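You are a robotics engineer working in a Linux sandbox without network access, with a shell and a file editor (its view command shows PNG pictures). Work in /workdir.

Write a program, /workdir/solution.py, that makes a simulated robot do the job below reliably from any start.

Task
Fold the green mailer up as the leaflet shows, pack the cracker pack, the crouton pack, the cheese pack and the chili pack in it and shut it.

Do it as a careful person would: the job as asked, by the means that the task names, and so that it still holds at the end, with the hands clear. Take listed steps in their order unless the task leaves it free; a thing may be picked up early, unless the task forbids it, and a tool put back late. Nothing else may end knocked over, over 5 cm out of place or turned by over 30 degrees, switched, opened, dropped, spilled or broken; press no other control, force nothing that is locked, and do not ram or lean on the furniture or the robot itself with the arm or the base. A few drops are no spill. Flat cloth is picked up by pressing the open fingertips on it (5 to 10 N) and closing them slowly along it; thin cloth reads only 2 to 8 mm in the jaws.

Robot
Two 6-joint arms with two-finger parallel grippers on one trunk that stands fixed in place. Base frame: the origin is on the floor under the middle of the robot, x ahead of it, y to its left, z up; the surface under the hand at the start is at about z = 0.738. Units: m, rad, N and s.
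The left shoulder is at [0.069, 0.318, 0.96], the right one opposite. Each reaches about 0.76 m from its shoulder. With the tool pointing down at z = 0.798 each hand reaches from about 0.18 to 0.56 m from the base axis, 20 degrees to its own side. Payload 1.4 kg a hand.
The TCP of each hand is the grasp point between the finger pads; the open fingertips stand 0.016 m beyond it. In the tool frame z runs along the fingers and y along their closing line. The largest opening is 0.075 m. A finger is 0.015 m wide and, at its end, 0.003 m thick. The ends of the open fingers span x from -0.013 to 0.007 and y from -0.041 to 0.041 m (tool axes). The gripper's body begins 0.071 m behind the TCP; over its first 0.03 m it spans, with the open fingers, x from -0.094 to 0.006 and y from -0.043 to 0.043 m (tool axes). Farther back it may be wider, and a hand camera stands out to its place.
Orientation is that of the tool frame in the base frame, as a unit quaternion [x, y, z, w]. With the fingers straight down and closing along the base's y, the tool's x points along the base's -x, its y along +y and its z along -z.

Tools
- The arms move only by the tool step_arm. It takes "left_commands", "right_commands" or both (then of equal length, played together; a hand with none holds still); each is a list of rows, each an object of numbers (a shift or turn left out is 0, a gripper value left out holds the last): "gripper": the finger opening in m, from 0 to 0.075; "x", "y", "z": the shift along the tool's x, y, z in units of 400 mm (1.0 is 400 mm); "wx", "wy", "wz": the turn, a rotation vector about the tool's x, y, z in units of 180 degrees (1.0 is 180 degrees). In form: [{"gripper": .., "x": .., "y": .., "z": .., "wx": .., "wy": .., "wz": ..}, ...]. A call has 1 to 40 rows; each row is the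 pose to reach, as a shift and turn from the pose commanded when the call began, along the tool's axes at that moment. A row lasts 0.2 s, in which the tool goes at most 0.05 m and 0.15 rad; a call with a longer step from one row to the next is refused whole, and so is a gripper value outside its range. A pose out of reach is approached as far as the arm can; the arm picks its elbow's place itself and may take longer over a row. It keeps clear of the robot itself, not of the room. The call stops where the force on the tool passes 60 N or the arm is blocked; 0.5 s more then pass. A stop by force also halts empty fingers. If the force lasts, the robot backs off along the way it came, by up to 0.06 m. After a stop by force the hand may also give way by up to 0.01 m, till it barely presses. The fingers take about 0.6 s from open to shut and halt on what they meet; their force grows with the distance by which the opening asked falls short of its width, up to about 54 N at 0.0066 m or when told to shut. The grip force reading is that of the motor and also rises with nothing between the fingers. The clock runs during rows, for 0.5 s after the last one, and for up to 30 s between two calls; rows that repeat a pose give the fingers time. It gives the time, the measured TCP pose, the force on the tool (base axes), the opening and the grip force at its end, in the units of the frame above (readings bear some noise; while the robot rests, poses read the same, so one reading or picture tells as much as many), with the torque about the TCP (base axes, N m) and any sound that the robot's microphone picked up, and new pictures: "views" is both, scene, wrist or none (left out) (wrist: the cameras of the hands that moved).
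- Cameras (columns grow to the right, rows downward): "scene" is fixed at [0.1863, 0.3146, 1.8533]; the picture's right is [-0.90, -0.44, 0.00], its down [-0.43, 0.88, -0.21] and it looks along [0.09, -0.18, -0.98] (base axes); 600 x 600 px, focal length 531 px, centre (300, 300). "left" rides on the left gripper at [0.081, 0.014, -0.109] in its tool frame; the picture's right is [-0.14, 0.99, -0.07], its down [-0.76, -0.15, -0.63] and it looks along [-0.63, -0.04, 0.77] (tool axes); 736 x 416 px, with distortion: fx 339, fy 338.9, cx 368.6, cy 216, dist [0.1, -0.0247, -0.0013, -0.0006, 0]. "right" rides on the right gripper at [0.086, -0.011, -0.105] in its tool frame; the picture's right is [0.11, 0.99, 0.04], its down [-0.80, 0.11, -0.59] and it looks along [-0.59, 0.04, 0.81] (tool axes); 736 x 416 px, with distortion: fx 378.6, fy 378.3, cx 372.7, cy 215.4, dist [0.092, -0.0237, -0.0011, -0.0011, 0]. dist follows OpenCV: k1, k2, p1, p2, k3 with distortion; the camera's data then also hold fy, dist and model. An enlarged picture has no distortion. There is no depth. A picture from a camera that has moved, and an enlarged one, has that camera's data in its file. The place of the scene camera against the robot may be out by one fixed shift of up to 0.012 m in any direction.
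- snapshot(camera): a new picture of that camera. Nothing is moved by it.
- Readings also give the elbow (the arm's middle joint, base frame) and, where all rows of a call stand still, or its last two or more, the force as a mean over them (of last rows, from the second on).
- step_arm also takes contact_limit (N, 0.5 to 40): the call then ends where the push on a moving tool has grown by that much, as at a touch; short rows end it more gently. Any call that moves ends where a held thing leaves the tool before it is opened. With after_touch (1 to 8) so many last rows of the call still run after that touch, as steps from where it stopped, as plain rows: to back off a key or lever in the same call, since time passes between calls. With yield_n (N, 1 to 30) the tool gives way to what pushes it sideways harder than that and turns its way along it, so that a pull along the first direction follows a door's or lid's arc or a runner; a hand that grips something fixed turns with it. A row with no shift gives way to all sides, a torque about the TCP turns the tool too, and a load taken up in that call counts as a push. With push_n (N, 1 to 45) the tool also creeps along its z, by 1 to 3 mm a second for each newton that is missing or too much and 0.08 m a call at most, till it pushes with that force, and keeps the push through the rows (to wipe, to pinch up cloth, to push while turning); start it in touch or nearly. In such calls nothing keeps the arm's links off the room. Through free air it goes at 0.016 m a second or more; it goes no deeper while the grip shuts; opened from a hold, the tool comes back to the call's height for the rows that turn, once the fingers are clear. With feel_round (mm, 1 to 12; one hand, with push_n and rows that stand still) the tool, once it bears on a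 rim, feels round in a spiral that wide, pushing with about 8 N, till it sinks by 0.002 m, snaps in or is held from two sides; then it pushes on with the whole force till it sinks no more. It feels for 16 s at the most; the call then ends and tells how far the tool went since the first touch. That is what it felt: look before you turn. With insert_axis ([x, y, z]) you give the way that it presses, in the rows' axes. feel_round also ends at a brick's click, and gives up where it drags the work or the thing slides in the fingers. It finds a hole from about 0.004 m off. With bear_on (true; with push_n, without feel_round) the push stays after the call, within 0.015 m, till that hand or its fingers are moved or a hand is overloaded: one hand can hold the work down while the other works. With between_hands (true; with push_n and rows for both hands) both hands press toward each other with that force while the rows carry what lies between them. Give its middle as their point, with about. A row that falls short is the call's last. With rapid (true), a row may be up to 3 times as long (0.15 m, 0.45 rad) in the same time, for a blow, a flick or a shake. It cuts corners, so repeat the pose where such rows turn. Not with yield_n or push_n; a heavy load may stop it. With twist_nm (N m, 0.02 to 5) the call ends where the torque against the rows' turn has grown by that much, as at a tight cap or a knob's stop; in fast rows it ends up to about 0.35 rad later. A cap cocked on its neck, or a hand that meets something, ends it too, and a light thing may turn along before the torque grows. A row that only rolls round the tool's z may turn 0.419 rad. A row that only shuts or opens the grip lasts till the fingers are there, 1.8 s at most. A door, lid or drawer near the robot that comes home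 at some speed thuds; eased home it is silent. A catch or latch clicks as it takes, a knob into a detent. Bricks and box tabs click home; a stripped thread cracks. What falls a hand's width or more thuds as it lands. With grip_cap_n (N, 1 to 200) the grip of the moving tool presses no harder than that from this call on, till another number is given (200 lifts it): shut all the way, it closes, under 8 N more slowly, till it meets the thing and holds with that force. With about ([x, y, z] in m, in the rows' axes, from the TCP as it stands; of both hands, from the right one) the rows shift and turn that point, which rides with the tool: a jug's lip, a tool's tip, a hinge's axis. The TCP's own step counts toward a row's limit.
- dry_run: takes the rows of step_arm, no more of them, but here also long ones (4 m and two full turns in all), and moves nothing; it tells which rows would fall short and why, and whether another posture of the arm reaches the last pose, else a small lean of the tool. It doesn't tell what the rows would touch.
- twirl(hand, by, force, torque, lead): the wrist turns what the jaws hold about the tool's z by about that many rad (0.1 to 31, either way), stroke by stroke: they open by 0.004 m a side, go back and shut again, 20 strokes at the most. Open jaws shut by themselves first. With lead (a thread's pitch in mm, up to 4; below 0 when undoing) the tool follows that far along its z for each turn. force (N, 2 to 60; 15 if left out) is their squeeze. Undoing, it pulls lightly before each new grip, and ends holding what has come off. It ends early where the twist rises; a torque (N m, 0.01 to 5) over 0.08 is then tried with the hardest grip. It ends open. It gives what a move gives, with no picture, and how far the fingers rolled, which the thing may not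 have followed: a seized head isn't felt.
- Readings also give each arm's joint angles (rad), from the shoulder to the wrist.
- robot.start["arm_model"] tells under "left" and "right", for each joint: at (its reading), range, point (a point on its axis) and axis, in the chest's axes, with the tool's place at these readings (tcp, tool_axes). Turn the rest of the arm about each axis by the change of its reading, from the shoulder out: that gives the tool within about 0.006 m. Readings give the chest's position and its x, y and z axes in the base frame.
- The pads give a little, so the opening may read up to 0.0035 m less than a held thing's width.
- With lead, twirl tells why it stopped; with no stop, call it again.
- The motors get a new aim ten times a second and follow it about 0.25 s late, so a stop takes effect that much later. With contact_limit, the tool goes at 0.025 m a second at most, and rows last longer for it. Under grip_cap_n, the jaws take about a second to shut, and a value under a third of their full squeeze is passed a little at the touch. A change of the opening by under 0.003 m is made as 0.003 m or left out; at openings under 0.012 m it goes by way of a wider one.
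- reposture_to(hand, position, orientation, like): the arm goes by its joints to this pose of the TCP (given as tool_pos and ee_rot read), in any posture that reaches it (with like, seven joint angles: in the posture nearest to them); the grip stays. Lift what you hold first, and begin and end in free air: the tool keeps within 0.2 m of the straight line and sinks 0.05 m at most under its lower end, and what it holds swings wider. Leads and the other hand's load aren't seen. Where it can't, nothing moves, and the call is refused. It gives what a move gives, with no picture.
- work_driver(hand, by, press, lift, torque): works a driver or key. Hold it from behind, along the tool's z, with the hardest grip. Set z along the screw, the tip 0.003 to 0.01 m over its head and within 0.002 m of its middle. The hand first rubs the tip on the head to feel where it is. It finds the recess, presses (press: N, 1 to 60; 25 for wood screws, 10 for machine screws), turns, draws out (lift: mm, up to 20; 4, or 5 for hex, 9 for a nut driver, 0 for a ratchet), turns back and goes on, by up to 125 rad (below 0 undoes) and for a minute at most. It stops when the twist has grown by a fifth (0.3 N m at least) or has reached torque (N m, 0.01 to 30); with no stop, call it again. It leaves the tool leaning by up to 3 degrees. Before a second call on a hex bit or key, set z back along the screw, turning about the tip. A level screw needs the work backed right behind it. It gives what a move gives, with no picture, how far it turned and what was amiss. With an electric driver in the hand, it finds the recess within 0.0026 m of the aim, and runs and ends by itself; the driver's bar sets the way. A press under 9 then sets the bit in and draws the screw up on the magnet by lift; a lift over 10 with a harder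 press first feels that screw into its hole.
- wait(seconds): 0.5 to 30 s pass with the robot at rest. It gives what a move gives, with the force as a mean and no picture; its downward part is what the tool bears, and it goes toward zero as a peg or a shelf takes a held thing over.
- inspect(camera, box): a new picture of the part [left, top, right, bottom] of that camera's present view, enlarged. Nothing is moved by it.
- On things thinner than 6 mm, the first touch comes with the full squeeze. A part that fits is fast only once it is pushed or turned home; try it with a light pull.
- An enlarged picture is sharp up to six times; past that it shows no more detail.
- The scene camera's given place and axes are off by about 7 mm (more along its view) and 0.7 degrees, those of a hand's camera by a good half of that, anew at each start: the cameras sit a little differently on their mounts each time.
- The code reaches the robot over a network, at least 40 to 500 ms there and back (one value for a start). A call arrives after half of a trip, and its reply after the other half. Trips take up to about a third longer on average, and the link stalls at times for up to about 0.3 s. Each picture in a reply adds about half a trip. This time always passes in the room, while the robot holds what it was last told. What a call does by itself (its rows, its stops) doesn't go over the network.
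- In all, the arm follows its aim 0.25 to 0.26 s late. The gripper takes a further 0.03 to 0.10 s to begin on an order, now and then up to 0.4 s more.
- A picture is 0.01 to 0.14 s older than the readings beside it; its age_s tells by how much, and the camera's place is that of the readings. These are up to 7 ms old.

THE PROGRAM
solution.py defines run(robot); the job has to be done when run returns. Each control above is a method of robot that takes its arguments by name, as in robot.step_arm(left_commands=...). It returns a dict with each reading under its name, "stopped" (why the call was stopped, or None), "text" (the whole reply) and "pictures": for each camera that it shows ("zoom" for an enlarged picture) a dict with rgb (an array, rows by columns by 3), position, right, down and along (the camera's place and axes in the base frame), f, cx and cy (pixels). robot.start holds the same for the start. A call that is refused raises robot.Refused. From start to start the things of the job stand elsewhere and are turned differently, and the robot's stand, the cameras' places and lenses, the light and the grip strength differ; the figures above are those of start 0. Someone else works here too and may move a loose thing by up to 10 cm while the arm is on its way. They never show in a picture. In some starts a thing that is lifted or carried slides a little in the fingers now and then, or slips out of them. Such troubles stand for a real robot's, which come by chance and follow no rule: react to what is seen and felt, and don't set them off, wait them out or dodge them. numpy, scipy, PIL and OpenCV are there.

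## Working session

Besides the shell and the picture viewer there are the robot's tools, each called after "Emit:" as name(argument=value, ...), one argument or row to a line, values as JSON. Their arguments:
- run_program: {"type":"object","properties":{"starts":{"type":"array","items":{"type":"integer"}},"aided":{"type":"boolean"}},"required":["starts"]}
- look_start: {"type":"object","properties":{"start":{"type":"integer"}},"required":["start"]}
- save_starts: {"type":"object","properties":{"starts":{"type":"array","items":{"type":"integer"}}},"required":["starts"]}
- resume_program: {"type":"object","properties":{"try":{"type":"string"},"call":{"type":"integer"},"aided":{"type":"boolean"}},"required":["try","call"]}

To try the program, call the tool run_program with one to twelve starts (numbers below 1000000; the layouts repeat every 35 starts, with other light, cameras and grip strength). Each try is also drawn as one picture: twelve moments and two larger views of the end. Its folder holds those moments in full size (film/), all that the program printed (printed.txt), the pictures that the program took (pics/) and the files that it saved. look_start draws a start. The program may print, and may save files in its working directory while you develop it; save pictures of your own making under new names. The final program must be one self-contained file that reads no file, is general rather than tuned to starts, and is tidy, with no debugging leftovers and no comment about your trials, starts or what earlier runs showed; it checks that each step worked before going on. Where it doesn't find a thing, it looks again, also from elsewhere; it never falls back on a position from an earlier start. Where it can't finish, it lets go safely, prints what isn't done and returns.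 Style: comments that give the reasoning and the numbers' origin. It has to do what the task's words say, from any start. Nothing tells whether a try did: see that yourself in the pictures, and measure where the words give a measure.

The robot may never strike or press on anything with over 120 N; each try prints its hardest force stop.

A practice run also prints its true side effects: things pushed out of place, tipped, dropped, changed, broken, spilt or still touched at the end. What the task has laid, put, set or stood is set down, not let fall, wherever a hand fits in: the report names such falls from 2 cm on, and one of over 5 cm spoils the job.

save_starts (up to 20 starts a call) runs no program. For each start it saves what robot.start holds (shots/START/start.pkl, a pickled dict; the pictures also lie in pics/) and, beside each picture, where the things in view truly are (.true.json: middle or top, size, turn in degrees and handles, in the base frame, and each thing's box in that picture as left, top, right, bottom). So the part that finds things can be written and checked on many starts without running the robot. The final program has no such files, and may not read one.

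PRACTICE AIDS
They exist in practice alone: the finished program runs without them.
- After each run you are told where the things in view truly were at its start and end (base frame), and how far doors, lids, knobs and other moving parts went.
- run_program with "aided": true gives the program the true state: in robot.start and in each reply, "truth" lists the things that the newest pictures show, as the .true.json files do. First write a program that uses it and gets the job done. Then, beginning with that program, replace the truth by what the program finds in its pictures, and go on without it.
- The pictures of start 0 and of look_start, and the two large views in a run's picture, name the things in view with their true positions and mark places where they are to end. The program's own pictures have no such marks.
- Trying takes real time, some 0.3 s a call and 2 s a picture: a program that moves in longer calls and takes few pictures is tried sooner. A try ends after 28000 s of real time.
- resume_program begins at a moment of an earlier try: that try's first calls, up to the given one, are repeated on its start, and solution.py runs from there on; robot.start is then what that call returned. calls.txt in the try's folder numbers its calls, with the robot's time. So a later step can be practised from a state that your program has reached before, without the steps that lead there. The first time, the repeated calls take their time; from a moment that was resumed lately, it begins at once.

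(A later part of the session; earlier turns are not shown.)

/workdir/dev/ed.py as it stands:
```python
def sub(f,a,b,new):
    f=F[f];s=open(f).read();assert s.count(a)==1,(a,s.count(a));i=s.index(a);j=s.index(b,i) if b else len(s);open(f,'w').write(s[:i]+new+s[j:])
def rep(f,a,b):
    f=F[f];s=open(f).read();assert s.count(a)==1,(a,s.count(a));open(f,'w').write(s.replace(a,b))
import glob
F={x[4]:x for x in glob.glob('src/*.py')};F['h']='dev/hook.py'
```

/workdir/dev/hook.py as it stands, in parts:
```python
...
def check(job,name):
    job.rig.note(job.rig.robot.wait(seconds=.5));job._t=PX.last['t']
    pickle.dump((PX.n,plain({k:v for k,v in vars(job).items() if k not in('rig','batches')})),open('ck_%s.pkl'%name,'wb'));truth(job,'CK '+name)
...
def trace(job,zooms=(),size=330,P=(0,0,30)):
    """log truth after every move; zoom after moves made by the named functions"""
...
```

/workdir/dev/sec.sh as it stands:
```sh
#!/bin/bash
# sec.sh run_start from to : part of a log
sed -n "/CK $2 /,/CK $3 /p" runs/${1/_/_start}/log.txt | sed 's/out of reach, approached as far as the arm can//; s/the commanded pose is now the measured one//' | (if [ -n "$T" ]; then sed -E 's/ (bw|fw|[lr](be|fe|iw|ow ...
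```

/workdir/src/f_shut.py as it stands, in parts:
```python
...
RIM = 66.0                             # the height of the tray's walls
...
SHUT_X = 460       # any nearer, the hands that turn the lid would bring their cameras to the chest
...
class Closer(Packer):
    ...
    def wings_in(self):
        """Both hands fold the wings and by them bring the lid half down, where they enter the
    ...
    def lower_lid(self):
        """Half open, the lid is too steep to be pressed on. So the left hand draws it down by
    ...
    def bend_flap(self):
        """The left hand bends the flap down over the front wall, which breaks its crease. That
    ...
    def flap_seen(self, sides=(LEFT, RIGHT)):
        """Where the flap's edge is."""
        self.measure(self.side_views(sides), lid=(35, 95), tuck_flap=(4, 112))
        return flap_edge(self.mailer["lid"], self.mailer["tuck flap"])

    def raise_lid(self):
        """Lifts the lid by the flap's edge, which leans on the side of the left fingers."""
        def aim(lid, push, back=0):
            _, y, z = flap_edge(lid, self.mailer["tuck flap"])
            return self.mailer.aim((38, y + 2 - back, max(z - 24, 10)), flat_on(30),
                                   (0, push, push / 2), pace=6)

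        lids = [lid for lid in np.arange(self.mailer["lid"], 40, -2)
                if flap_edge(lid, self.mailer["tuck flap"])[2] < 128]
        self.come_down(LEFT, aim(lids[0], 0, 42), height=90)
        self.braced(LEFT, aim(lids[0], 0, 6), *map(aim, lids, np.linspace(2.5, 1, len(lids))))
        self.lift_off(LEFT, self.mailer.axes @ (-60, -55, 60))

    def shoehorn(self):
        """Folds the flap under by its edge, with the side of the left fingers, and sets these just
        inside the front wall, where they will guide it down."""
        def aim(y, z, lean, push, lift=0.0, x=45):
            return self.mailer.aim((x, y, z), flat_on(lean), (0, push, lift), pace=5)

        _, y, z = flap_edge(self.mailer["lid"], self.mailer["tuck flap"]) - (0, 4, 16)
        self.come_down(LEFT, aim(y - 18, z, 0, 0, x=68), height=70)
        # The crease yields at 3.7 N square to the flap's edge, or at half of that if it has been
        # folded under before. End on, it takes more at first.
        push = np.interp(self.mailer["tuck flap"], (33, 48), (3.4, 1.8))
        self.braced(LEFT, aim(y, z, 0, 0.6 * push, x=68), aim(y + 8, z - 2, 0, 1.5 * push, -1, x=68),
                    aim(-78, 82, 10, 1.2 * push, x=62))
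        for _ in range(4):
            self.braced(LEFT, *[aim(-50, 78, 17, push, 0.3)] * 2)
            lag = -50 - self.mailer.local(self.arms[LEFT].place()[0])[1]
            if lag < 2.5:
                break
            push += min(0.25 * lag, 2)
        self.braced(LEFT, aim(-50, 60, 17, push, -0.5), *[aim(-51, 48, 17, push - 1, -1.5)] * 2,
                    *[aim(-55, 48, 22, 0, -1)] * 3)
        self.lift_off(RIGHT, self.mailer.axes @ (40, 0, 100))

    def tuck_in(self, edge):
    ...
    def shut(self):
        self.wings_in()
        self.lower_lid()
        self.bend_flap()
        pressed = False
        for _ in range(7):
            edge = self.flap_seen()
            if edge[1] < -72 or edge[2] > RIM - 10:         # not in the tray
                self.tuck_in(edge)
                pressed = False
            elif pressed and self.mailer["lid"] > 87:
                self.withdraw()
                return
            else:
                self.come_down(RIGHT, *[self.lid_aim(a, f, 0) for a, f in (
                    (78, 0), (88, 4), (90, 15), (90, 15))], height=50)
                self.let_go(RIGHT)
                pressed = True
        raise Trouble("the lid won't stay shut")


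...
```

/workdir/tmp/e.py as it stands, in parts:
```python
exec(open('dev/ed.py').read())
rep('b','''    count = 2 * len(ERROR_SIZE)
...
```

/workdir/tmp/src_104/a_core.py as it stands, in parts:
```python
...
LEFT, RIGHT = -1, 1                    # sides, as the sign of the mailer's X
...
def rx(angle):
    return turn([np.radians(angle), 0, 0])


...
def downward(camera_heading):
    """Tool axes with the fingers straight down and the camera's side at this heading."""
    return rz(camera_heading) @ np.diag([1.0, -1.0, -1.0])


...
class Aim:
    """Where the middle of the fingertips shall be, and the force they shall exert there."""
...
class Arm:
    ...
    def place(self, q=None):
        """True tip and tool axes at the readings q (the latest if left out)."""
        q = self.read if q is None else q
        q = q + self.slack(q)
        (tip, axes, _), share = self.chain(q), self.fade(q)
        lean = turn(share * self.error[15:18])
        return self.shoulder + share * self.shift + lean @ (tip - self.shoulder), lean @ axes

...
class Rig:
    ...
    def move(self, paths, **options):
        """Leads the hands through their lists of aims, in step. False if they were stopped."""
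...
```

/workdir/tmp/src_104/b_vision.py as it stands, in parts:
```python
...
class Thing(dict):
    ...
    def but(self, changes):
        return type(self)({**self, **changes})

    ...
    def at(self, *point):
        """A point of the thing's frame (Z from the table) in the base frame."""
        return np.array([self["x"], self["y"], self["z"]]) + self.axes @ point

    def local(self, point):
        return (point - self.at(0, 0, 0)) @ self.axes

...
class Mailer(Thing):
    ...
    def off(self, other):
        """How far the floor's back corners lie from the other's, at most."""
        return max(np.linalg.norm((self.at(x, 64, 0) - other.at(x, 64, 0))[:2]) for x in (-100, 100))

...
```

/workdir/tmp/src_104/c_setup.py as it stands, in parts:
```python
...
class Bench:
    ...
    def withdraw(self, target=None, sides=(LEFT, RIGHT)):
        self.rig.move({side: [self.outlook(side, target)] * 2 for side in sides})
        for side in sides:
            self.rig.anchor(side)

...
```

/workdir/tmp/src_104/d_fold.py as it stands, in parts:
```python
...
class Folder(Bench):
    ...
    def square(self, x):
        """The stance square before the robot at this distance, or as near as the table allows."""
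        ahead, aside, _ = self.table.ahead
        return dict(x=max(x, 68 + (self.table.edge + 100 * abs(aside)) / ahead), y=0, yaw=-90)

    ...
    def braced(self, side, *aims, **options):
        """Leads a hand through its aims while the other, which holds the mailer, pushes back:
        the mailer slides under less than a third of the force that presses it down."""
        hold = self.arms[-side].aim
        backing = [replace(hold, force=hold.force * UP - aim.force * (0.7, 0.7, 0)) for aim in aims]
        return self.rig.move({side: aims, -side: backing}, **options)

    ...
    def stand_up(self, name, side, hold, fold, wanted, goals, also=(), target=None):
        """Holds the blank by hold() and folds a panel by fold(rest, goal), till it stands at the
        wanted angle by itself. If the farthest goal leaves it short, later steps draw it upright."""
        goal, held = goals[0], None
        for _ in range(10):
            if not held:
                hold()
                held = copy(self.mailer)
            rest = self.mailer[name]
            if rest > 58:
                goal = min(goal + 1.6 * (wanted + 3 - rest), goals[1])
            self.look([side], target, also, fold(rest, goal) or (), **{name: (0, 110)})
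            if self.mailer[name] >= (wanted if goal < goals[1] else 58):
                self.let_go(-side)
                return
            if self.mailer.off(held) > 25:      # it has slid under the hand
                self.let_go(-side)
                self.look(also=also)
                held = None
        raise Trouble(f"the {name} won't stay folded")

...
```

```bash
cd /workdir && cat src/a_core.py
```

```text
"""Folds the green mailer, packs the four packs in it and shuts it.

Lengths are in mm, forces in N and angles in degrees (joint angles in rad).
"""
import re
from contextlib import suppress
from copy import copy
from dataclasses import dataclass, replace
from functools import partial
from itertools import product

import cv2
import numpy as np
from scipy.optimize import least_squares
from scipy.spatial.transform import Rotation

LEFT, RIGHT = -1, 1                    # sides, as the sign of the mailer's X
SIDE_NAME = {LEFT: "left", RIGHT: "right"}
UP = np.array([0.0, 0.0, 1.0])


class Trouble(Exception):
    """A step can't be brought to its end."""


def turn(vector):
    """Rotation matrix of a rotation vector in rad."""
    return cv2.Rodrigues(np.array(vector, float))[0]


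def turn_of(matrix):
    """Rotation vector in rad of a rotation matrix."""
    return Rotation.from_matrix(matrix).as_rotvec()


def rx(angle):
    return turn([np.radians(angle), 0, 0])


def ry(angle):
    return turn([0, np.radians(angle), 0])


def rz(angle):
    return turn([0, 0, np.radians(angle)])


def cos(angle):
    return np.cos(np.radians(angle))


def sin(angle):
    return np.sin(np.radians(angle))


def heading(vector):
    return np.degrees(np.arctan2(vector[1], vector[0]))


def wrap(angle, period=360):
    return (angle + period / 2) % period - period / 2


def downward(camera_heading):
    """Tool axes with the fingers straight down and the camera's side at this heading."""
    return rz(camera_heading) @ np.diag([1.0, -1.0, -1.0])


# ---------------------------------------------------------------- the arms

# Link lengths and joint ranges as in robot.start["arm_model"], the ranges less 2 degrees.
SHOULDER_OUT, UPPER_ARM, FOREARM, WRIST_LINK, ELBOW_BEND = 20.0, 264.0, 252.3, 74.0, 0.2402
WRIST_TO_TIP = np.array([44.0, 0.0, 182.2])
TCP_TO_TIP = np.array([0.0, 0.0, 16.0])
RAIL = np.array([6.0, 0.0, -87.0])     # the edge of the rail that the fingers run on, from the tip
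JOINT_LOW = np.array([-2.5, -1.536, 0.33, -1.536, -1.536, -2.059])
JOINT_HIGH = np.array([2.5, 2.059, 3.054, 1.536, 1.536, 2.059])
# The joints act as springs toward their command (N mm per rad: motor torque over lag), so
# a force at the fingertips is made by commanding the joints that much past where they are.
JOINT_SPRING = np.array([78.0, 75.0, 75.0, 10.5, 10.5, 10.5]) * 1000
# What the readings leave out, its mean and its spread: the joints' zeros, their flex per metre
# of lever under the hand's weight, and the shift and turn of the arm's frame and of the camera.
ERROR_MEAN = np.r_[[0] * 6, [0.015] * 6, [0] * 4, -0.015, [0] * 7]
ERROR_SPREAD = np.repeat([0.012, 0.05, 0.015, 0.02, 3.0, 0.008, 3.5, 0.007], 3)
MID_REACH = (330, 0, -150)             # from the shoulder
ELBOW_ERROR = 0.15                     # the most that the frame's shift amounts to at the elbow


def hand_shape(opening, margin):
    """Corners of the two fingers, their rail, the wrist and the camera: tool axes, from the tip."""
    def solid(*cuts):
        return np.array([(x, y, z + margin) for z, left, right, near, far in cuts
                         for x in (left - margin, right + margin)
                         for y in (near - margin, far + margin)])

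    inner = opening / 2
    finger = solid((0, -5, 6, inner, inner + 3), (-70, -93, 6, inner, inner + 23),
                   (-87, -93, 6, inner, inner + 23))
    return (finger, finger * (1, -1, 1), solid((-87, -97, 6, -43, 43), (-104, -97, 6, -43, 43)),
            solid((-104, -73, -15, -29, 29), (-150, -104, 16, -60, 60), (-250, -104, 16, -60, 60)),
            solid((-105, 65, 100, -20, 20), (-140, 65, 100, -20, 20)))


@dataclass
class Aim:
    """Where the middle of the fingertips shall be, and the force they shall exert there."""
    tip: np.ndarray
    axes: np.ndarray
    force: np.ndarray = (0.0, 0.0, 0.0)
    grip: float = 0.0                  # opening
    pace: float = 30.0                 # travel per row of 0.2 s
    swing: bool = False                # go evenly by the joints, not in a straight line
    at: np.ndarray = (0.0, 0.0, 0.0)   # where on the hand the force acts, if not at the tips

    def shifted(self, by, **changes):
        return replace(self, tip=self.tip + by, **changes)


class Arm:
    """Kinematics of one arm, both as the readings have it and as it truly stands."""

    def __init__(self, side):
        self.side, self.name = side, SIDE_NAME[side]
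        self.shoulder = np.array([60.0, -300.0 * side, 960.0])
        self.trim = np.zeros(6)
        self.assume(0 * ERROR_SPREAD)
        self.read = self.width = self.squeeze = None
        self.sent = self.aim = self.adrift = self.lost_at = None

    def chain(self, q, at=(0, 0, 0)):
        """Tip and tool axes as read at joint angles q, and a hand's point's speed per joint."""
        plane = turn([0, 0, q[0]])
        place = self.shoulder + plane[:, 0] * SHOULDER_OUT
        pivots, spindles = [self.shoulder], [UP] + [plane[:, 1]] * 3
        for length, pitch in ((UPPER_ARM, q[1]), (FOREARM, q[1] + q[2] - ELBOW_BEND),
                              (WRIST_LINK, sum(q[1:4]))):
            pivots.append(place)
            place = place + length * (plane[:, 0] * np.sin(pitch) + UP * np.cos(pitch))
        wrist = plane @ turn([0, sum(q[1:4]), 0]) @ turn([q[4], 0, 0])
        axes = wrist @ turn([0, 0, q[5]])
        tip = place + axes @ WRIST_TO_TIP
        spindles += [wrist[:, 0], wrist[:, 2]]
        return tip, axes, np.cross(spindles, tip + axes @ at - np.array(pivots + [place, place]))

    def solve(self, tip, axes):
        """The inverse of chain. Out of reach, the elbow's angle comes out below its range."""
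        wrist = tip - axes @ WRIST_TO_TIP - self.shoulder
        bearing = np.arctan2(wrist[1], wrist[0])
        local = turn([0, 0, -bearing]) @ axes
        pitch = np.arctan2(local[0, 2], local[2, 2]) % (2 * np.pi)
        out = np.hypot(*wrist[:2]) - SHOULDER_OUT - WRIST_LINK * np.sin(pitch)
        up = wrist[2] - WRIST_LINK * np.cos(pitch)
        stretch = (out ** 2 + up ** 2 - UPPER_ARM ** 2 - FOREARM ** 2) / (2 * UPPER_ARM * FOREARM)
        bend = np.arccos(np.clip(stretch, -1, 1))
        lift = np.arctan2(out, up) - np.arctan2(FOREARM * np.sin(bend),
                                                UPPER_ARM + FOREARM * np.cos(bend))
        elbow = bend + ELBOW_BEND
        return np.array([bearing, lift, elbow, pitch - lift - elbow,
                         -np.arcsin(np.clip(local[1, 2], -1, 1)),
                         np.arctan2(local[1, 0], local[1, 1])])

    def assume(self, scores):
        """Sets the errors, each given in spreads from its mean. In the middle of its reach the tip
        is read about right, so the frame is shifted against what the joints' errors do there."""
        self.scores, self.error = scores, ERROR_MEAN + scores * ERROR_SPREAD
        q = self.solve(self.shoulder + MID_REACH, downward(180))
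        self.shift = (self.error[12:15] - self.slack(q) @ self.chain(q)[2]
                      - np.cross(self.error[15:18], MID_REACH))

    def slack(self, q):
        """How far the joints truly stand from their readings q."""
        return self.error[:6] - self.error[6:12] * self.chain(q)[2][:, 2] / 1000

    def fade(self, q):
        """The share of the frame's shift and turn that holds; it shrinks as the arm stretches."""
        pitches, links = (q[1], q[1] + q[2] - ELBOW_BEND), (UPPER_ARM, FOREARM)
        span = turn([0, 0, q[0]]) @ (np.sin(pitches) @ links, 0, np.cos(pitches) @ links)
        stretch = abs(self.shift @ span) / (UPPER_ARM * FOREARM) + 1e-9
        return np.clip(ELBOW_ERROR * np.sin(q[2] - ELBOW_BEND) / stretch, 0, 1)

    def place(self, q=None):
        """True tip and tool axes at the readings q (the latest if left out)."""
        q = self.read if q is None else q
        q = q + self.slack(q)
        (tip, axes, _), share = self.chain(q), self.fade(q)
        lean = turn(share * self.error[15:18])
        return self.shoulder + share * self.shift + lean @ (tip - self.shoulder), lean @ axes

    def camera(self, q, position, axes):
        """True place and axes of the hand's camera from those that its picture gives."""
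        read_tip, read_axes, _ = self.chain(q)
        tip, tool = self.place(q)
        return (tip + tool @ ((position - read_tip) @ read_axes + self.error[18:21]),
                tool @ turn(self.error[21:24]) @ read_axes.T @ axes)

    def command(self, aim):
        """Joint angles to command for an aim."""
        share = 1.0
        for _ in range(8):
            lean = turn(share * self.error[15:18])
            q = self.solve(self.shoulder + (aim.tip - self.shoulder - share * self.shift) @ lean,
                           lean.T @ aim.axes)
            share += 0.7 * (self.fade(q) - share)
            if share == 1:
                break
        return (q - self.slack(q - self.error[:6]) + self.trim
                + self.chain(q, aim.at)[2] @ aim.force / JOINT_SPRING)

    def margin(self, *aims):
        """The least room (rad) that these aims leave to the end of a joint's range."""
        q = np.array([self.command(aim) for aim in aims])
        return min((q - JOINT_LOW).min(), (JOINT_HIGH - q).min())

    def digging(self, aim, way):
        """How much harder the tip bears down for each N that holds it back on this way. As on a
        shovel, friction jams it on the table once this passes 1."""
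        speeds = self.chain(self.command(aim))[2]
        force = np.linalg.solve(speeds.T / JOINT_SPRING @ speeds, way)
        return -force[2] / (force @ way)

    def rows_to(self, aim):
        """How many rows the way from the present aim to this one takes."""
        q0, q1 = self.command(self.aim), self.command(aim)
        (tip0, axes0, _), (tip1, axes1, _) = self.chain(q0), self.chain(q1)
        angle = max(np.linalg.norm(turn_of(axes0.T @ axes1)), np.abs(q1 - q0).max() / 1.5)
        return int(max(np.linalg.norm(tip1 - tip0) / aim.pace, angle / 0.12)) + 1

    def between(self, aim, share):
        """The TCP pose to send at this share of the way from the present aim to this one."""
        old = self.aim
        if aim.swing:
            q = (1 - share) * self.command(old) + share * self.command(aim)
        else:
            q = self.command(Aim(old.tip + share * (aim.tip - old.tip),
                                 old.axes @ turn(share * turn_of(old.axes.T @ aim.axes)),
                                 old.force + share * np.subtract(aim.force, old.force),
                                 at=old.at + share * np.subtract(aim.at, old.at)))
        tip, axes, _ = self.chain(np.clip(q, JOINT_LOW, JOINT_HIGH))
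        return tip - axes @ TCP_TO_TIP, axes


class Rig:
    """The robot, moved by aims. Rows are relative, so it keeps count of what it has sent."""

    def __init__(self, robot):
        self.robot = robot
        self.arms = {side: Arm(side) for side in (LEFT, RIGHT)}
        self.clicks = 0
        self.note(robot.start)
        for arm in self.arms.values():
            self.adopt(arm)

    def note(self, reply):
        self.clicks += str(reply.get("heard")).count("click")
        for arm in self.arms.values():
            axes = Rotation.from_quat(reply[arm.name + "_ee_rot"]).as_matrix()
            tip = 1000 * np.array(reply[arm.name + "_tool_pos"]) + axes @ TCP_TO_TIP
            arm.read, arm.width = arm.solve(tip, axes), 1000 * reply[arm.name + "_width"]
            arm.squeeze = reply[arm.name + "_grasp_force"]
        return reply

    @staticmethod
    def adopt(arm, q=None):
        """Takes the joint angles q, or else those at which the arm stands, as its command."""
        arm.aim = Aim(*arm.place(q), grip=arm.aim.grip if arm.aim else arm.width)
        arm.trim *= 0
        arm.sent, arm.adrift = arm.between(arm.aim, 1), True

    def anchor(self, side):
        """In free air, command the present aim outright, which puts the count right."""
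        arm = self.arms[side]
        try:
            if arm.adrift:
                self.note(self.robot.reposture_to(
                    hand=arm.name, position=(arm.sent[0] / 1000).tolist(),
                    orientation=Rotation.from_matrix(arm.sent[1]).as_quat().tolist()))
            arm.adrift = False
        except self.robot.Refused:
            pass

    def restore(self, side):
        """Takes up again the aim, and with it the push, that a stop has wiped out."""
        arm = self.arms[side]
        aims, trim = {hand: [other.aim] for hand, other in self.arms.items()}, arm.trim.copy()
        self.adopt(arm)
        self.anchor(side)
        arm.trim = trim
        self.move(aims)

    def settle(self, side):
        """Friction and weight leave a free hand up to 7 mm off its aim; this trims that out."""
        arm = self.arms[side]
        for _ in range(3):
            if np.linalg.norm(arm.place()[0] - arm.aim.tip) < 1.5:
                break
            arm.trim = np.clip(arm.command(arm.aim) - arm.read, -0.025, 0.025)
            self.go(side, arm.aim)

    def go(self, side, *aims, **options):
        return self.move({side: aims}, **options)

    def move(self, paths, **options):
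        """Leads the hands through their lists of aims, in step. False if they were stopped."""
        arms = [self.arms[side] for side in paths]
        track, stages = [[(*arm.sent, arm.aim.grip) for arm in arms]], [0]
        for i in range(max(map(len, paths.values()))):
            pairs = [(arm, paths[arm.side][min(i, len(paths[arm.side]) - 1)]) for arm in arms]
            for arm, aim in pairs:
                arm.trim *= not aim.swing
            least = max(arm.rows_to(aim) for arm, aim in pairs)
            for count in range(least, 4 * least + 4):
                leg = [[(*arm.between(aim, k / count), aim.grip) for arm, aim in pairs]
                       for k in range(1, count + 1)]
                # A row may go 50 mm and 0.15 rad.
                if all(np.linalg.norm(b[0] - a[0]) < 48 and np.trace(a[1].T @ b[1]) > 2.979
                       for old, new in zip(track[-1:] + leg, leg) for a, b in zip(old, new)):
                    break
            else:
                raise Trouble("an arm has no smooth way to where it is needed")
            track += leg
            stages += [i] * count
            for arm, aim in pairs:
                arm.aim = replace(aim, swing=False)
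        for first in range(1, len(track), 40):
            commands = {}
            for arm, poses in zip(arms, zip(*track[first:first + 40])):
                start, frame = arm.sent
                commands[arm.name + "_commands"] = [
                    dict(zip(("x", "y", "z", "wx", "wy", "wz", "gripper"), map(float, (
                        *(tcp - start) @ frame / 400, *turn_of(frame.T @ axes) / np.pi,
                        np.clip(grip, 0, 75) / 1000)))) for tcp, axes, grip in poses]
                arm.sent = poses[-1][:2]
            reply = self.note(self.robot.step_arm(**commands, **options))
            # After a stop the command is where the arm stands, also that of an arm at rest; after
            # a row that would meet the robot itself, it is about that row.
            short = re.search(r"out of reach[^:]*: rows? (\d+)", reply["text"])
            if short or reply["stopped"]:
                for arm, (tcp, axes, _) in zip(arms, track[first + int(short[1]) - 2 if short else 0]):
                    self.adopt(arm, short and arm.solve(tcp + axes @ TCP_TO_TIP, axes))
                    self.anchor(arm.side)
                for side in self.arms.keys() - paths.keys() if reply["stopped"] else ():
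                    self.restore(side)
                # The robot stops where it loses a thing, or where a panel slides off one finger.
                row = re.search(r"stopped in row (\d+).*left the tool", reply["text"])
                if not row:
                    return False
                for arm in arms:
                    arm.lost_at = arm.place()[0]
                stage = stages[first + int(row[1]) - 1]
                return self.move({side: path[stage:] or path[-1:] for side, path in paths.items()},
                                 **options)
        return True

    def view(self, side):
        arm = self.arms[side]
        return View(self.robot.snapshot(camera=arm.name)["pictures"][arm.name], arm)

    def overview(self):
        return View(self.robot.snapshot(camera="scene")["pictures"]["scene"])
```

```bash
cd /workdir && grep -n -A4 'def off\|def aim\|def but\|def update' src/b_vision.py; grep -n -A22 'def come_down\|def withdraw\|def lift_off' src/c_setup.py | cut -d- -f2- | head -70; for d in $(ls -d runs/105_start* runs/100_start* runs/098_start* | sort -V); do grep -B1 -m1 'tuck_in:2' $d/log.txt | grep -oE 'est\([^)]*\)' | tr '\n' ' '; done
```

```text
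160:    def but(self, changes):
161-        return type(self)({**self, **changes})
162-
163-    @property
164-    def axes(self):
--
174:    def aim(self, point, axes, force=(0, 0, 0), **more):
175-        """An aim given in the thing's frame."""
176-        return Aim(self.at(*point), self.axes @ axes, self.axes @ force, **more)
177-
178-    def misfit(self, views, blur):
--
225:    def off(self, other):
226-        """How far the floor's back corners lie from the other's, at most."""
227-        return max(np.linalg.norm((self.at(x, 64, 0) - other.at(x, 64, 0))[:2]) for x in (-100, 100))
228-
229-    def frames(self):
95:    def withdraw(self, target=None, sides=(LEFT, RIGHT)):
        self.rig.move({side: [self.outlook(side, target)] * 2 for side in sides})
        for side in sides:
            self.rig.anchor(side)

    def lookout(self, side, bearing):
        """A high place from which the hand's camera sweeps the table at a bearing outward."""
        axes = rz(-side * bearing) @ downward(180)
        tip = self.arms[side].shoulder - 215 * axes[:, 0] + 20 * UP
        return Aim(tip, axes, grip=75, swing=True, pace=40)

    def locate_blank(self):
        """Finds the flat blank anew, with whichever camera shows it."""
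        for side, bearing in ((0, 0), (LEFT, -35), (RIGHT, -35), (LEFT, 15), (RIGHT, 15)):
            if side:
                self.rig.move({side: [self.lookout(side, bearing)], -side: [self.lookout(-side, 15)]})
            view = self.rig.view(side) if side else self.rig.overview()
            blank = find_blank(view, self.mailer["z"])
            if blank:
                self.mailer = blank.fitted([view], STANCE)
                return
        raise Trouble("the flat mailer is nowhere to be seen")

-
232:    def come_down(self, side, *aims, height=90):
        """Brings the hand over the first aim, where the fingers take their opening, and on."""
        self.rig.go(side, aims[0].shifted(height * UP, force=0 * UP, swing=True, pace=40))
        self.rig.go(side, *[aims[0].shifted(10 * UP, force=0 * UP, pace=25)] * 2)
        self.rig.settle(side)
        return self.rig.go(side, *aims)

239:    def lift_off(self, side, by):
        """Takes the force off where the hand stands, so that it flicks nothing, and leaves."""
        arm = self.arms[side]
        eased = Aim(*arm.place(), grip=arm.aim.grip, pace=10)
        self.rig.go(side, eased, eased.shifted(by * 0.2), eased.shifted(by, pace=30))

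    def find_again(self):
        """Updates the flat blank's pose."""
        self.withdraw(self.mailer.at(0, 40, 0))
        views = [self.rig.view(side) for side in self.arms]
        guesses = [self.mailer] + [find_blank(view, self.mailer["z"]) for view in views]
        self.mailer = min((guess.fitted(views, STANCE) for guess in guesses if guess),
                          key=lambda blank: blank.mismatch(views))

    def lay_out(self):
        """Clears the workplace of packs and slides the blank there."""
        self.goal, barred = self.workplace(), []
        for _ in range(20):
            before, pushes = self.mailer, plan_pushes(self.mailer, self.goal, self.table, barred)
            if self.clear_way([pose for push in pushes for pose in push[2]] + [self.goal],
                              pushes[0][2] if pushes else [self.mailer]):
                self.find_again()
            elif pushes and len(barred) < 4:
est(460.5 0.2 -90.0) est(445.9 -5.0 -92.3) est(452.1 -4.1 -92.3) est(460.3 -3.2 -89.8) est(464.0 2.0 -89.1) est(456.1 -4.6 -91.5) est(453.8 -7.1 -93.5) est(463.2 -1.6 -90.4) est(461.9 -0.3 -90.2) est(455.4 -1.4 -92.5) est(459.8 -1.5 -90.9) est(465.6 -0.4 -91.5) est(462.0 -4.4 -90.1) est(455.8 -2.1 -92.0) est(465.9 -1.6 -93.1) est(442.4 -6.7 -96.5) est(457.3 -4.5 -93.4) est(461.8 0.8 -89.9) est(457.7 -4.0 -92.8) est(453.1 -5.3 -93.4) est(460.2 -3.1 -90.9) est(460.2 -1.1 -91.4) est(463.0 -1.6 -90.8) est(456.7 -3.7 -91.5) est(421.2 3.7 -99.0) est(461.8 -0.1 -91.1) est(459.8 -2.9 -91.0) est(463.0 3.8 -90.6) est(461.4 -0.7 -91.2) est(462.7 -0.1 -90.7) est(461.5 -1.5 -90.5) est(445.7 -3.5 -93.2) 
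```

```bash
cd /workdir && cat dev/full.py; cat dev/build.py
```

```text
def main(job):
    if not DRY: trace(job,globals().get('ZOOMS',()))
    init=Table.__init__;k=[0]
    def TB(self,views,blank):
        k[0]+=1
        open('tb_%d.pkz'%k[0],'wb').write(zlib.compress(pickle.dumps(dict(blank=dict(blank),T=dict(PX.T),views=[dict(lens=x.lens,position=x.position,axes=x.axes,arm=bool(x.arm),free=np.uint8(x.free),rgb=cv2.imencode('.png',x.rgb)[1]) for x in views]))))
        init(self,views,blank);log('TABLE',[np.array([p[k] for k in('x','y','yaw','length','width')]).round() for p in self.packs])
    if not DRY: Table.__init__=TB
    S=[('survey',job.survey),('laid',job.lay_out),('beL',partial(job.back_ear,LEFT)),('beR',partial(job.back_ear,RIGHT)),('fw',job.front_wall)]
    S+=[(n+'LR'[s>0],partial(f,s)) for n,f in(('fe',job.front_ear),('ls',job.lift_side)) for s in(LEFT,RIGHT)]
    S+=[('lw',job.left_wall),('tray',job.right_wall),('packed',job.pack_up),('shut',job.shut)]
    first=[n for n,_ in S].index(CK)+1 if CK else 0
    for n,f in S[first:]:
        t=time.time();f();check(job,n);log('REAL',n,round(time.time()-t))
        if n=='survey': tablemap(job,job.workplace())
        if n=='packed': packs(job)
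        if n in(globals().get('LAST'),globals().get('LASTS',{}).get(CK)): break
SEQ={'lid':[46,66,90,90],'tuck flap':[30,90,90]}
import sys,glob,base64,zlib,pickle,os
# build.py final | build.py exp [runprefix[,runprefix] checkpoint]
src=''.join(open(f).read() for f in sorted(glob.glob('src/*.py')))
if sys.argv[1]!='final':
    st=[]
    if len(sys.argv)>2:
        for f in [f for r in sys.argv[2].split(',') for c in sys.argv[3].split(',') for f in sorted(glob.glob('runs/%s/ck_%s.pkl'%(r if 'start' in r else r+'*',c)))]:
            b=open(f,'rb').read();st.append((f.split('ck_')[1][:-4],base64.b64encode(zlib.compress(b)).decode()));print(f.split('/')[1],st[-1][0],pickle.loads(b)[0],end='; ')
    src+='STATE=%r\nCK=None\n%s\n'%(st,os.environ.get('X',''))+open('dev/hook.py').read()+open('dev/%s.py'%sys.argv[1]).read()
open('solution.py','w').write(src.rstrip()+'\n');compile(src,'solution.py','exec')
```

```bash
cd /workdir && cat > tmp/e1.py <<'EOF'
exec(open('dev/ed.py').read())
rep('f','''    def raise_lid(self):''','''    def recentre(self):
        """Takes the mailer between the fingertips of both hands and slides it back to its place."""
        def both(*rows):
            self.rig.move({side: [Aim(self.mailer.at(out * side, 0, up), rx(47 * side) @ downward(-90 * side),
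                                      self.mailer.axes @ (-push * side, 0, 0), pace=pace)
                                  for out, up, push, pace in rows] for side in self.arms})

        both((160, 110, 0, 30), (125, 35, 0, 15), (108, 35, 0, 6), *[(108, 35, 4, 6)] * 2)
        self.mailer.update(self.square(SHUT_X))
        both(*[(108, 35, 4, 6)] * 3, (108, 35, 0, 6), (130, 35, 0, 10), (170, 120, 0, 30))

    def raise_lid(self):''')
rep('f','''        for _ in range(7):
            edge = self.flap_seen()
            if edge[1]''','''        for _ in range(10):
            edge = self.flap_seen()
            if pressed and self.mailer["lid"] > 87 and not (edge[1] < -72 or edge[2] > RIM - 10):
                pass
            if edge[1]''')
EOF
cat > tmp/e1.py <<'EOF'
exec(open('dev/ed.py').read())
rep('f','''    def raise_lid(self):''','''    def recentre(self):
        """Takes the mailer between the fingertips of both hands and slides it back to its place."""
        def aim(side, out, up, push, pace):
            return Aim(self.mailer.at(out * side, 0, up), rx(47 * side) @ downward(-90 * side),
                       self.mailer.axes @ (-push * side, 0, 0), pace=pace)

        def both(*rows):
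            self.rig.move({side: [aim(side, *row) for row in rows] for side in self.arms})

        both((160, 110, 0, 30), (125, 35, 0, 15), (108, 35, 0, 6), *[(108, 35, 4, 6)] * 2)
        self.mailer.update(self.square(SHUT_X))
        both(*[(108, 35, 4, 6)] * 3, (108, 35, 0, 6), (130, 35, 0, 10), (170, 120, 0, 30))

    def raise_lid(self):''')
rep('f','''        for _ in range(7):
            edge = self.flap_seen()
            if edge[1] < -72 or edge[2] > RIM - 10:         # not in the tray
                self.tuck_in(edge)
                pressed = False
            elif pressed and self.mailer["lid"] > 87:
                self.withdraw()
                return
            else:
''','''        for _ in range(10):
            edge = self.flap_seen()
            tucked = edge[1] > -72 and edge[2] < RIM - 10
            if tucked and pressed and self.mailer["lid"] > 87:
                self.withdraw()
                return
            if self.mailer.off(self.mailer.but(self.square(SHUT_X))) > 30:
                self.recentre()
            elif not tucked:
                self.tuck_in(edge)
                pressed = False
            else:
''')
rep('f','''            self.braced(LEFT, *[aim(-50, 78, 17, push, 0.3)] * 2)
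            lag = -50 - self.mailer.local(self.arms[LEFT].place()[0])[1]
            if lag < 2.5:
''','''            reached = self.braced(LEFT, *[aim(-50, 78, 17, push, 0.3)] * 2)
            lag = -50 - self.mailer.local(self.arms[LEFT].place()[0])[1]
            if lag < 2.5 or not reached:
''')
EOF
python3 tmp/e1.py && python3 dev/build.py full 105_start118 packed; T=1 V='jaws|set_down|^REAL' W=160 bash dev/sec.sh 105_118 beR fw
```

```text
105_start118 packed 810; CK beR #345 t=602 est(444.9 -13.3 -91.6) d(-3.9 3.3 -0.0 0.6) tilt0 
 #349 hold_down:6 r tip[27 -83 2] off[2 -3 -1] w0 F[-1.2 1.3 -20.4] d(-4 -3 1)
LOOK 0.1s #351 t=611 est(444.5 -9.7 -91.7) d(-2.5 0.7 -0.0 0.7) tilt0 
 #357 grip:6 l tip[-100 102 39] off[0 2 6] w36 F[0.2 0.5 -2.1] d(-1 -3 1)
 #358 pinch:3 l tip[-101 100 35] off[-1 1 2] w2 F[0.2 -0. -0.3] d(-1 -3 1)
 #359 tip_up:13 l tip[-101 62 107] off[-1 -2 1] w2 F[-0.1 -0.4 0.1] d(-1 -11 1) TILT27
 #361 tip_up:16 l tip[-99 98 36] off[1 -1 3] w2 F[0. -0.1 0.2] d(0 -4 -0)
 #364 let_go:4 l tip[-99 98 35] off[0 0 -1] w25 F[-0. -0.4 0.8] d(0 -4 -0)
LOOK 0.4s #369 t=645 est(440.9 -11.6 -92.2) d(-0.9 1.6 -0.0 0.2) tilt0 
 #372 hold_down:6 r tip[11 2 -2] off[3 -3 -5] w0 F[0. 0.7 -22.6] d(-2 -2 0)
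LOOK 0.1s #374 t=655 est(441.5 -11.5 -92.5) d(-2.5 1.5 -0.0 0.5) tilt0 
 #380 fold_over:24 l tip[-43 -40 34] off[-3 -23 -2] w30 F[0.3 5.4 -3.4] d(2 37 -11)
 #381 fold_over:33 l tip[-51 -28 29] off[-11 -11 -6] w30 F[1. 6.5 -5.8] d(6 50 -17)
 #382 fold_over:33 l tip[-51 -28 29] off[-11 -11 -7] w30 F[1. 6.7 -5.9] d(6 50 -17)
 #383 fold_over:33 l tip[-51 -28 29] off[-11 -11 -7] w30 F[1. 6.9 -6.2] d(6 51 -17)
   > 384 stopped in row 5 (left hand): the held thing left the tool; 
 #387 restore:7 l tip[-54 -33 31] off[0 0 0] w52 F[0.1 0. -0.1] d(3 58 -14)
 #388 move:48 l tip[-34 -80 77] off[-1 0 -3] w51 F[-0.3 -0.2 1.3] d(3 58 -14)
 #388 fold_over:34 l tip[-34 -80 77] off[-1 0 -3] w51 F[-0.3 -0.2 1.3] d(3 58 -14)
LOOK 0.3s #390 t=684 est(501.1 -17.4 -106.4) d(-2.1 0.4 -0.0 0.4) tilt0 
LOOK 0.2s #395 t=692 est(495.6 -16.2 -106.0) d(-2.6 0.2 -0.0 0.0) tilt0 
   > LIMIT 396 left 0 [-25.2  75.8  13.6  66.6  -5.5  -8.6] go
   > LIMIT 398 left 0 [-24.9  79.2  18.7  59.3  -5.3  -8.4] go
   > LIMIT 399 left 0 [-24.8  79.2  18.7  59.7  -5.1  -8.2] go
 #401 draw_to:5 l tip[-101 105 38] off[-1 4 4] w36 F[0.4 4.4 -9. ] d(0 -3 0)
 #402 pinch:3 l tip[-101 101 31] off[-1 0 -2] w2 F[0.1 0.5 -0.9] d(1 -4 -1)
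 #403 draw_to:9 l tip[-102 101 32] off[-2 0 -1] w2 F[0.2 -0.3 0.7] d(-6 -2 0)
 #404 let_go:4 l tip[-104 100 31] off[-2 0 -1] w25 F[0.1 -0.3 0.8] d(-6 -3 0)
LOOK 0.2s #409 t=715 est(423.2 4.3 -90.6) d(-1.2 1.7 -0.0 0.6) tilt0 
 #413 hold_down:6 r tip[11 1 -3] off[3 -4 -6] w0 F[0.1 0.6 -23. ] d(-2 -0 1)
LOOK 0.1s #415 t=726 est(423.2 3.8 -91.1) d(-0.2 2.2 -0.0 1.1) tilt0 
 #419 fold_over:24 l tip[-37 -29 32] off[3 -11 -4] w30 F[-1. 4.1 -2.1] d(0 15 -3)
 #420 fold_over:33 l tip[-38 -28 30] off[2 -11 -5] w30 F[-0.9 4.8 -3.3] d(0 15 -3)
 #421 fold_over:33 l tip[-38 -27 30] off[2 -10 -5] w30 F[-0.9 5. -3.5] d(0 15 -3)
 #422 fold_over:33 l tip[-38 -27 30] off[2 -9 -6] w30 F[-0.6 5.4 -4.8] d(0 15 -3)
 #423 fold_over:34 l tip[-32 -81 78] off[1 0 -3] w51 F[-0.2 0.2 -0.2] d(0 15 -3)
LOOK 0.3s #425 t=746 est(440.4 2.7 -94.8) d(-2.4 0.3 -0.0 0.8) tilt0 
 #429 fold_over:24 l tip[-34 -18 39] off[6 -1 4] w29 F[-1. 3. -2.8] d(-0 1 -1)
 #430 fold_over:33 l tip[-34 -16 37] off[6 2 2] w29 F[-1. 3.2 -3.2] d(-0 1 -1)
 #431 fold_over:33 l tip[-34 -16 37] off[6 2 2] w29 F[-1. 3.3 -3.4] d(-0 1 -1)
 #432 fold_over:33 l tip[-34 -16 37] off[6 2 2] w29 F[-1. 3.3 -3.4] d(-0 1 -1)
 #433 fold_over:34 l tip[-34 -82 75] off[0 -1 -6] w52 F[-0.8 -0.3 2.6] d(-0 1 -1)
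LOOK 0.3s #435 t=765 est(446.0 1.8 -95.8) d(-5.0 1.2 -0.0 -0.2) tilt0 
CK fw #438 t=774 est(446.0 1.8 -95.8) d(-9.0 0.2 -0.0 -0.2) tilt0 
```

Emit:
resume_program(
  try="105_start118",
  call=810,
  aided=true,
)

```text
start 118: the simulator could not run this start; take another
```

```bash
cd /workdir && ls -lt runs | head -5; df -h . | tail -1; du -sh runs
```

```text
total 860
drwxr-xr-x 3 agent agent 4096 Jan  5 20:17 106_start118
drwxr-xr-x 4 agent agent 4096 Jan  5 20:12 105_start118
drwxr-xr-x 4 agent agent 4096 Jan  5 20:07 105_start142
drwxr-xr-x 4 agent agent 4096 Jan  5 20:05 105_start146
/dev/vda        252G  9.9G   72G  13% /
7.8G	runs
```

```bash
cd /workdir && ls -laR runs/106_start118 | head -20; cat runs/106_start118/log.txt 2>/dev/null | cut -c1-150 | tail -20
```

```text
runs/106_start118:
total 152
drwxr-xr-x   3 agent agent   4096 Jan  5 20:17 .
drwxr-xr-x 217 agent agent  12288 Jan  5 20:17 ..
drwxr-xr-x   2 agent agent   4096 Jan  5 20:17 .link
-rw-r--r--   1 agent agent      0 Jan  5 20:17 log.txt
-rw-r--r--   1 agent agent      0 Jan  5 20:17 printed.txt
-rw-r--r--   1 agent agent 131248 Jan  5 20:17 solution.py

runs/106_start118/.link:
total 12
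drwxr-xr-x 2 agent agent 4096 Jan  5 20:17 .
drwxr-xr-x 3 agent agent 4096 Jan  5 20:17 ..
-rw-r--r-- 1 agent agent    6 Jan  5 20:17 pid
-rw-r--r-- 1 agent agent    0 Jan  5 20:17 up
```

```bash
cd /workdir && cat > dev/recen.py <<'EOF'
def main(job):
    trace(job,())
    job.wings_in();job.lower_lid();job.bend_flap();check(job,'bent')
    sq=job.square
    for st in (dict(x=390,y=0,yaw=-118),dict(x=420,y=30,yaw=-68)):
        job.flap_seen()
        job.square=lambda x:st
        job.recentre();job.square=sq
        job.flap_seen();job.recentre()
    job.wings_in=job.lower_lid=job.bend_flap=lambda:None
    job.shut();del job.wings_in,job.lower_lid,job.bend_flap,job.square;check(job,'shut')
SEQ={'lid':[46,66,90,90],'tuck flap':[30,90,90]}
EOF
python3 dev/build.py recen 105_start141 packed
```

```text
105_start141 packed 646; 
```

Emit:
resume_program(
  try="105_start141",
  call=646,
  aided=true,
)

```text
start 141: the program ran to its end; ended at 1385 s after 125 calls; force stops 0; side effects: none; picture: runs/107_start141/film.png
truly, at the start (base frame, m): green mailer middle [0.351, 0.107, 0.749], turned -67.0 degrees; cracker pack middle [0.536, -0.257, 0.756], turned 66.0 degrees; green mailer inside top [0.355, 0.109, 0.751], turned -67.0 degrees; crouton pack middle [0.457, 0.395, 0.756], turned 153.0 degrees; cheese pack middle [0.299, 0.473, 0.756], turned -127.0 degrees; chili pack middle [0.622, 0.021, 0.756], turned 104.0 degrees; green mailer left outer wall middle [0.299, 0.232, 0.749], turned to 0.0 degrees (shut 90.0, open 0.0); green mailer left wall top middle [0.286, 0.264, 0.749], turned to 0.0 degrees (shut 90.0, open 0.0); green mailer left back ear middle [0.389, 0.262, 0.749], turned to 0.0 degrees (shut 90.0, open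 0.0); green mailer left inner wall middle [0.273, 0.296, 0.749], turned to 0.0 degrees (shut 90.0, open 0.0); green mailer left front ear middle [0.215, 0.19, 0.749], turned to -0.0 degrees (shut 90.0, open 0.0); green mailer back wall middle [0.439, 0.144, 0.749], turned to -0.0 degrees (shut 90.0, open 0.0); green mailer left lid wing middle [0.483, 0.287, 0.749], turned to 0.0 degrees (shut 90.0, open 0.0); green mailer front wall middle [0.263, 0.071, 0.749], turned to 0.0 degrees (shut 90.0, open 0.0); green mailer lid middle [0.526, 0.18, 0.749], turned to 0.0 degrees (shut 90.0, open 0.0); green mailer right outer wall middle [0.403, -0.017, 0.749], turned to 0.0 degrees (shut 90.0, open 0.0)
truly, at the end (base frame, m): green mailer middle [0.446, 0.001, 0.749], turned -89.0 degrees; green mailer left wall top middle [0.444, 0.102, 0.812], turned to 90.9 degrees (shut 90.0, open 0.0); green mailer right wall top middle [0.449, -0.099, 0.812], turned to 92.9 degrees (shut 90.0, open 0.0); green mailer left lid wing middle [0.444, 0.094, 0.786], turned to 89.0 degrees (shut 90.0, open 0.0); green mailer left outer wall middle [0.444, 0.105, 0.781], turned to 89.6 degrees (shut 90.0, open 0.0); green mailer left inner wall middle [0.444, 0.098, 0.781], turned to 88.4 degrees (shut 90.0, open 0.0); green mailer right lid wing middle [0.449, -0.091, 0.786], turned to 89.0 degrees (shut 90.0, open 0.0); green mailer right outer wall middle [0.449, -0.102, 0.781], turned to 89.6 degrees (shut 90.0, open 0.0); green mailer right inner wall middle [0.449, -0.095, 0.781], turned to 86.5 degrees (shut 90.0, open 0.0); green mailer front wall middle [0.382, 0.0, 0.781], turned to 89.2 degrees (shut 90.0, open 0.0); green mailer tuck flap middle [0.385, 0.0, 0.78], turned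 to 88.6 degrees (shut 90.0, open 0.0); green mailer lid middle [0.447, 0.001, 0.81], turned to 91.0 degrees (shut 90.0, open 0.0); green mailer back wall middle [0.51, 0.003, 0.781], turned to 91.1 degrees (shut 90.0, open 0.0)
truly, parts that move: green mailer left outer wall turns from 90 (shut) to 0 (open) degrees: 0 at the start, 0 to 90.4 on the way, 89.6 at the end; green mailer left wall top turns from 90 (shut) to 0 (open) degrees: 0 at the start, 0 to 98.7 on the way, 90.9 at the end; green mailer left back ear turns from 90 (shut) to 0 (open) degrees: 0 at the start, 0 to 154.6 on the way, 89.6 at the end; green mailer left inner wall turns from 90 (shut) to 0 (open) degrees: 0 at the start, 0 to 111.1 on the way, 88.4 at the end; green mailer left front ear turns from 90 (shut) to 0 (open) degrees: -0 at the start, -1.6 to 158.4 on the way, 89.6 at the end; green mailer back wall turns from 90 (shut) to 0 (open) degrees: -0 at the start, -0.1 to 91.3 on the way, 91.1 at the end; green mailer left lid wing turns from 90 (shut) to 0 (open) degrees: 0 at the start, 0 to 95.3 on the way, 89 at the end; green mailer front wall turns from 90 (shut) to 0 (open) degrees: 0 at the start, 0 to 135.1 on the way, 89.2 at the end
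```

```bash
cd /workdir && T=1 V='jaws|set_down|^REAL' W=130 bash dev/sec.sh 107_141 bent shut | sed -E 's/ [lr]lw=[-0-9?\/]*//g' | head -48
```

```text
CK bent #699 t=1229 est(465.4 -0.6 -90.8) d(-3.4 0.6 1.2 0.8) tilt0 l=?/92 tf=22/0 
 #700 side_views:6 l tip[-200 -77 151] off[0 3 1] w75 F[-0.1 -0.5 0.4] d(-1 -3 1)
LOOK 1.7s #702 t=1231 est(463.2 0.3 -90.2) d(-1.2 -0.3 1.2 0.2) tilt0 l=?/91 tf=?/20 
 #703 both:1 l tip[-108 1 37] off[0 1 2] w0 F[4. 0.1 0.2] d(-1 -1 0)
 #704 both:1 l tip[-168 -2 117] off[2 -2 -3] w0 F[-0.5 -0.3 0.9] d(-8 56 8)
 #705 side_views:6 l tip[-200 -80 149] off[0 0 -1] w75 F[-0. 0.1 -0.5] d(-8 56 8) tf=22
LOOK 2.0s #707 t=1246 est(441.8 -18.2 -110.1) d(1.2 -0.8 1.2 0.1) tilt0 l=?/77 tf=22/17 
 #708 both:1 l tip[-107 0 36] off[1 0 1] w0 F[3.7 0.2 -0.1] d(1 2 0)
 #709 both:1 l tip[-170 -1 117] off[0 -1 -3] w0 F[-0.7 -0.5 1.3] d(-1 -12 -8)
 #710 side_views:6 l tip[-200 -79 150] off[0 1 0] w75 F[0.3 0.3 -1.2] d(-1 -12 -8)
LOOK 1.6s #712 t=1260 est(448.9 0.9 -97.8) d(-0.9 0.1 1.2 -0.2) tilt0 l=?/77 tf=?/16 
 #713 both:1 l tip[-107 2 37] off[1 2 2] w0 F[3.9 0.1 -0.4] d(0 -1 -0)
 #714 both:1 l tip[-171 -2 119] off[-1 -2 -1] w0 F[0.3 0.1 -0.3] d(6 23 -9)
 #715 side_views:6 l tip[-201 -80 150] off[-1 0 0] w75 F[0.7 0.2 -1.3] d(6 23 -9)
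LOOK 1.7s #717 t=1274 est(443.8 32.7 -77.4) d(0.2 0.3 1.2 0.4) tilt0 l=?/76 tf=?/21 
 #718 both:1 l tip[-108 1 36] off[0 1 1] w0 F[3.4 -0.3 0.9] d(1 0 0)
 #719 both:1 l tip[-169 -2 117] off[1 -2 -3] w0 F[-0.7 -0.2 1.2] d(-2 -11 3)
 #720 side_views:6 l tip[-200 -80 150] off[0 0 0] w75 F[0.1 0.3 -1. ] d(-2 -11 3)
LOOK 1.9s #722 t=1287 est(450.2 1.5 -87.8) d(-1.2 0.5 1.2 0.8) tilt0 l=?/76 tf=?/18 
 #723 tuck_in:2 r tip[144 -2 120] off[0 -2 0] w0 F[0.3 -0. 0.7] d(-1 -1 1) l=72
 #727 tuck_in:3 r tip[100 -2 63] off[1 -2 -3] w0 F[0.2 -0.8 -24. ] d(-1 -1 1) l=72 tf=22
 #731 raise_lid:9 l tip[37 -154 68] off[-1 0 1] w0 F[0. -0.1 0.3] d(-1 -1 1) l=72 tf=22
 #732 raise_lid:10 l tip[39 -101 104] off[1 2 1] w0 F[-1.6 -0.8 1.6] d(-1 -1 1) l=64 tf=21
 #734 side_views:6 l tip[-200 -80 150] off[0 0 0] w75 F[0. -0.1 -0.2] d(-1 -1 1) l=64 tf=21
LOOK 0.8s #735 t=1312 est(450.5 -1.7 -88.7) d(-1.5 3.7 1.2 1.7) tilt0 l=64/67 tf=21/20 
 #740 shoehorn:7 l tip[68 -131 102] off[0 0 2] w0 F[0.8 0.2 -0.8] d(-4 -1 2) l=64 tf=21
 #741 shoehorn:11 l tip[64 -89 81] off[2 -11 -1] w0 F[1.1 6.6 -2. ] d(-4 -1 2) l=62 tf=61
 #742 shoehorn:14 l tip[59 -46 88] off[14 4 10] w0 F[-1.1 3.9 -0.9] d(-4 -0 2) l=47 tf=104
 #743 shoehorn:19 l tip[51 -50 53] off[6 5 5] w0 F[-0.6 -0.3 -0.6] d(-4 -0 2) l=50 tf=108
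 #750 tuck_in:12 r tip[68 -16 102] off[1 12 5] w0 F[-0.6 -2.4 -7.6] d(-4 -0 2) l=69 tf=111
 #751 tuck_in:19 l tip[49 -53 53] off[0 -1 1] w0 F[0.7 0.7 -0.9] d(-4 -0 2) l=71 tf=110
 #752 tuck_in:22 l tip[-20 -110 152] off[0 2 0] w0 F[0.7 0.5 -0.6] d(-4 -3 1) l=81 tf=96
 #753 tuck_in:26 r tip[72 -29 62] off[4 -5 -4] w0 F[-0.7 0.6 -7.7] d(-4 -3 1) l=91 tf=89
 #756 side_views:6 l tip[-200 -80 150] off[0 0 0] w75 F[-0.2 -0.2 0.2] d(-3 -4 -0)
LOOK 1.5s #758 t=1358 est(448.7 0.7 -89.1) d(-2.7 0.3 1.2 0.1) tilt0 l=?/95 tf=?/88 
 #764 shut:17 r tip[7 -36 61] off[7 -2 -6] w0 F[-0.8 -0.4 -13.9] d(-0 -3 0) l=91 tf=89
 #767 side_views:6 l tip[-200 -79 150] off[0 1 0] w75 F[-0.1 -0.1 0. ] d(-0 -3 0)
LOOK 1.5s #769 t=1380 est(448.5 1.0 -89.4) d(-2.5 -0.0 1.2 0.4) tilt0 l=?/95 tf=?/88 
CK shut #771 t=1385 est(448.5 1.0 -89.4) d(-2.5 -0.0 1.2 0.4) tilt0 l=?/95 tf=?/88 
```

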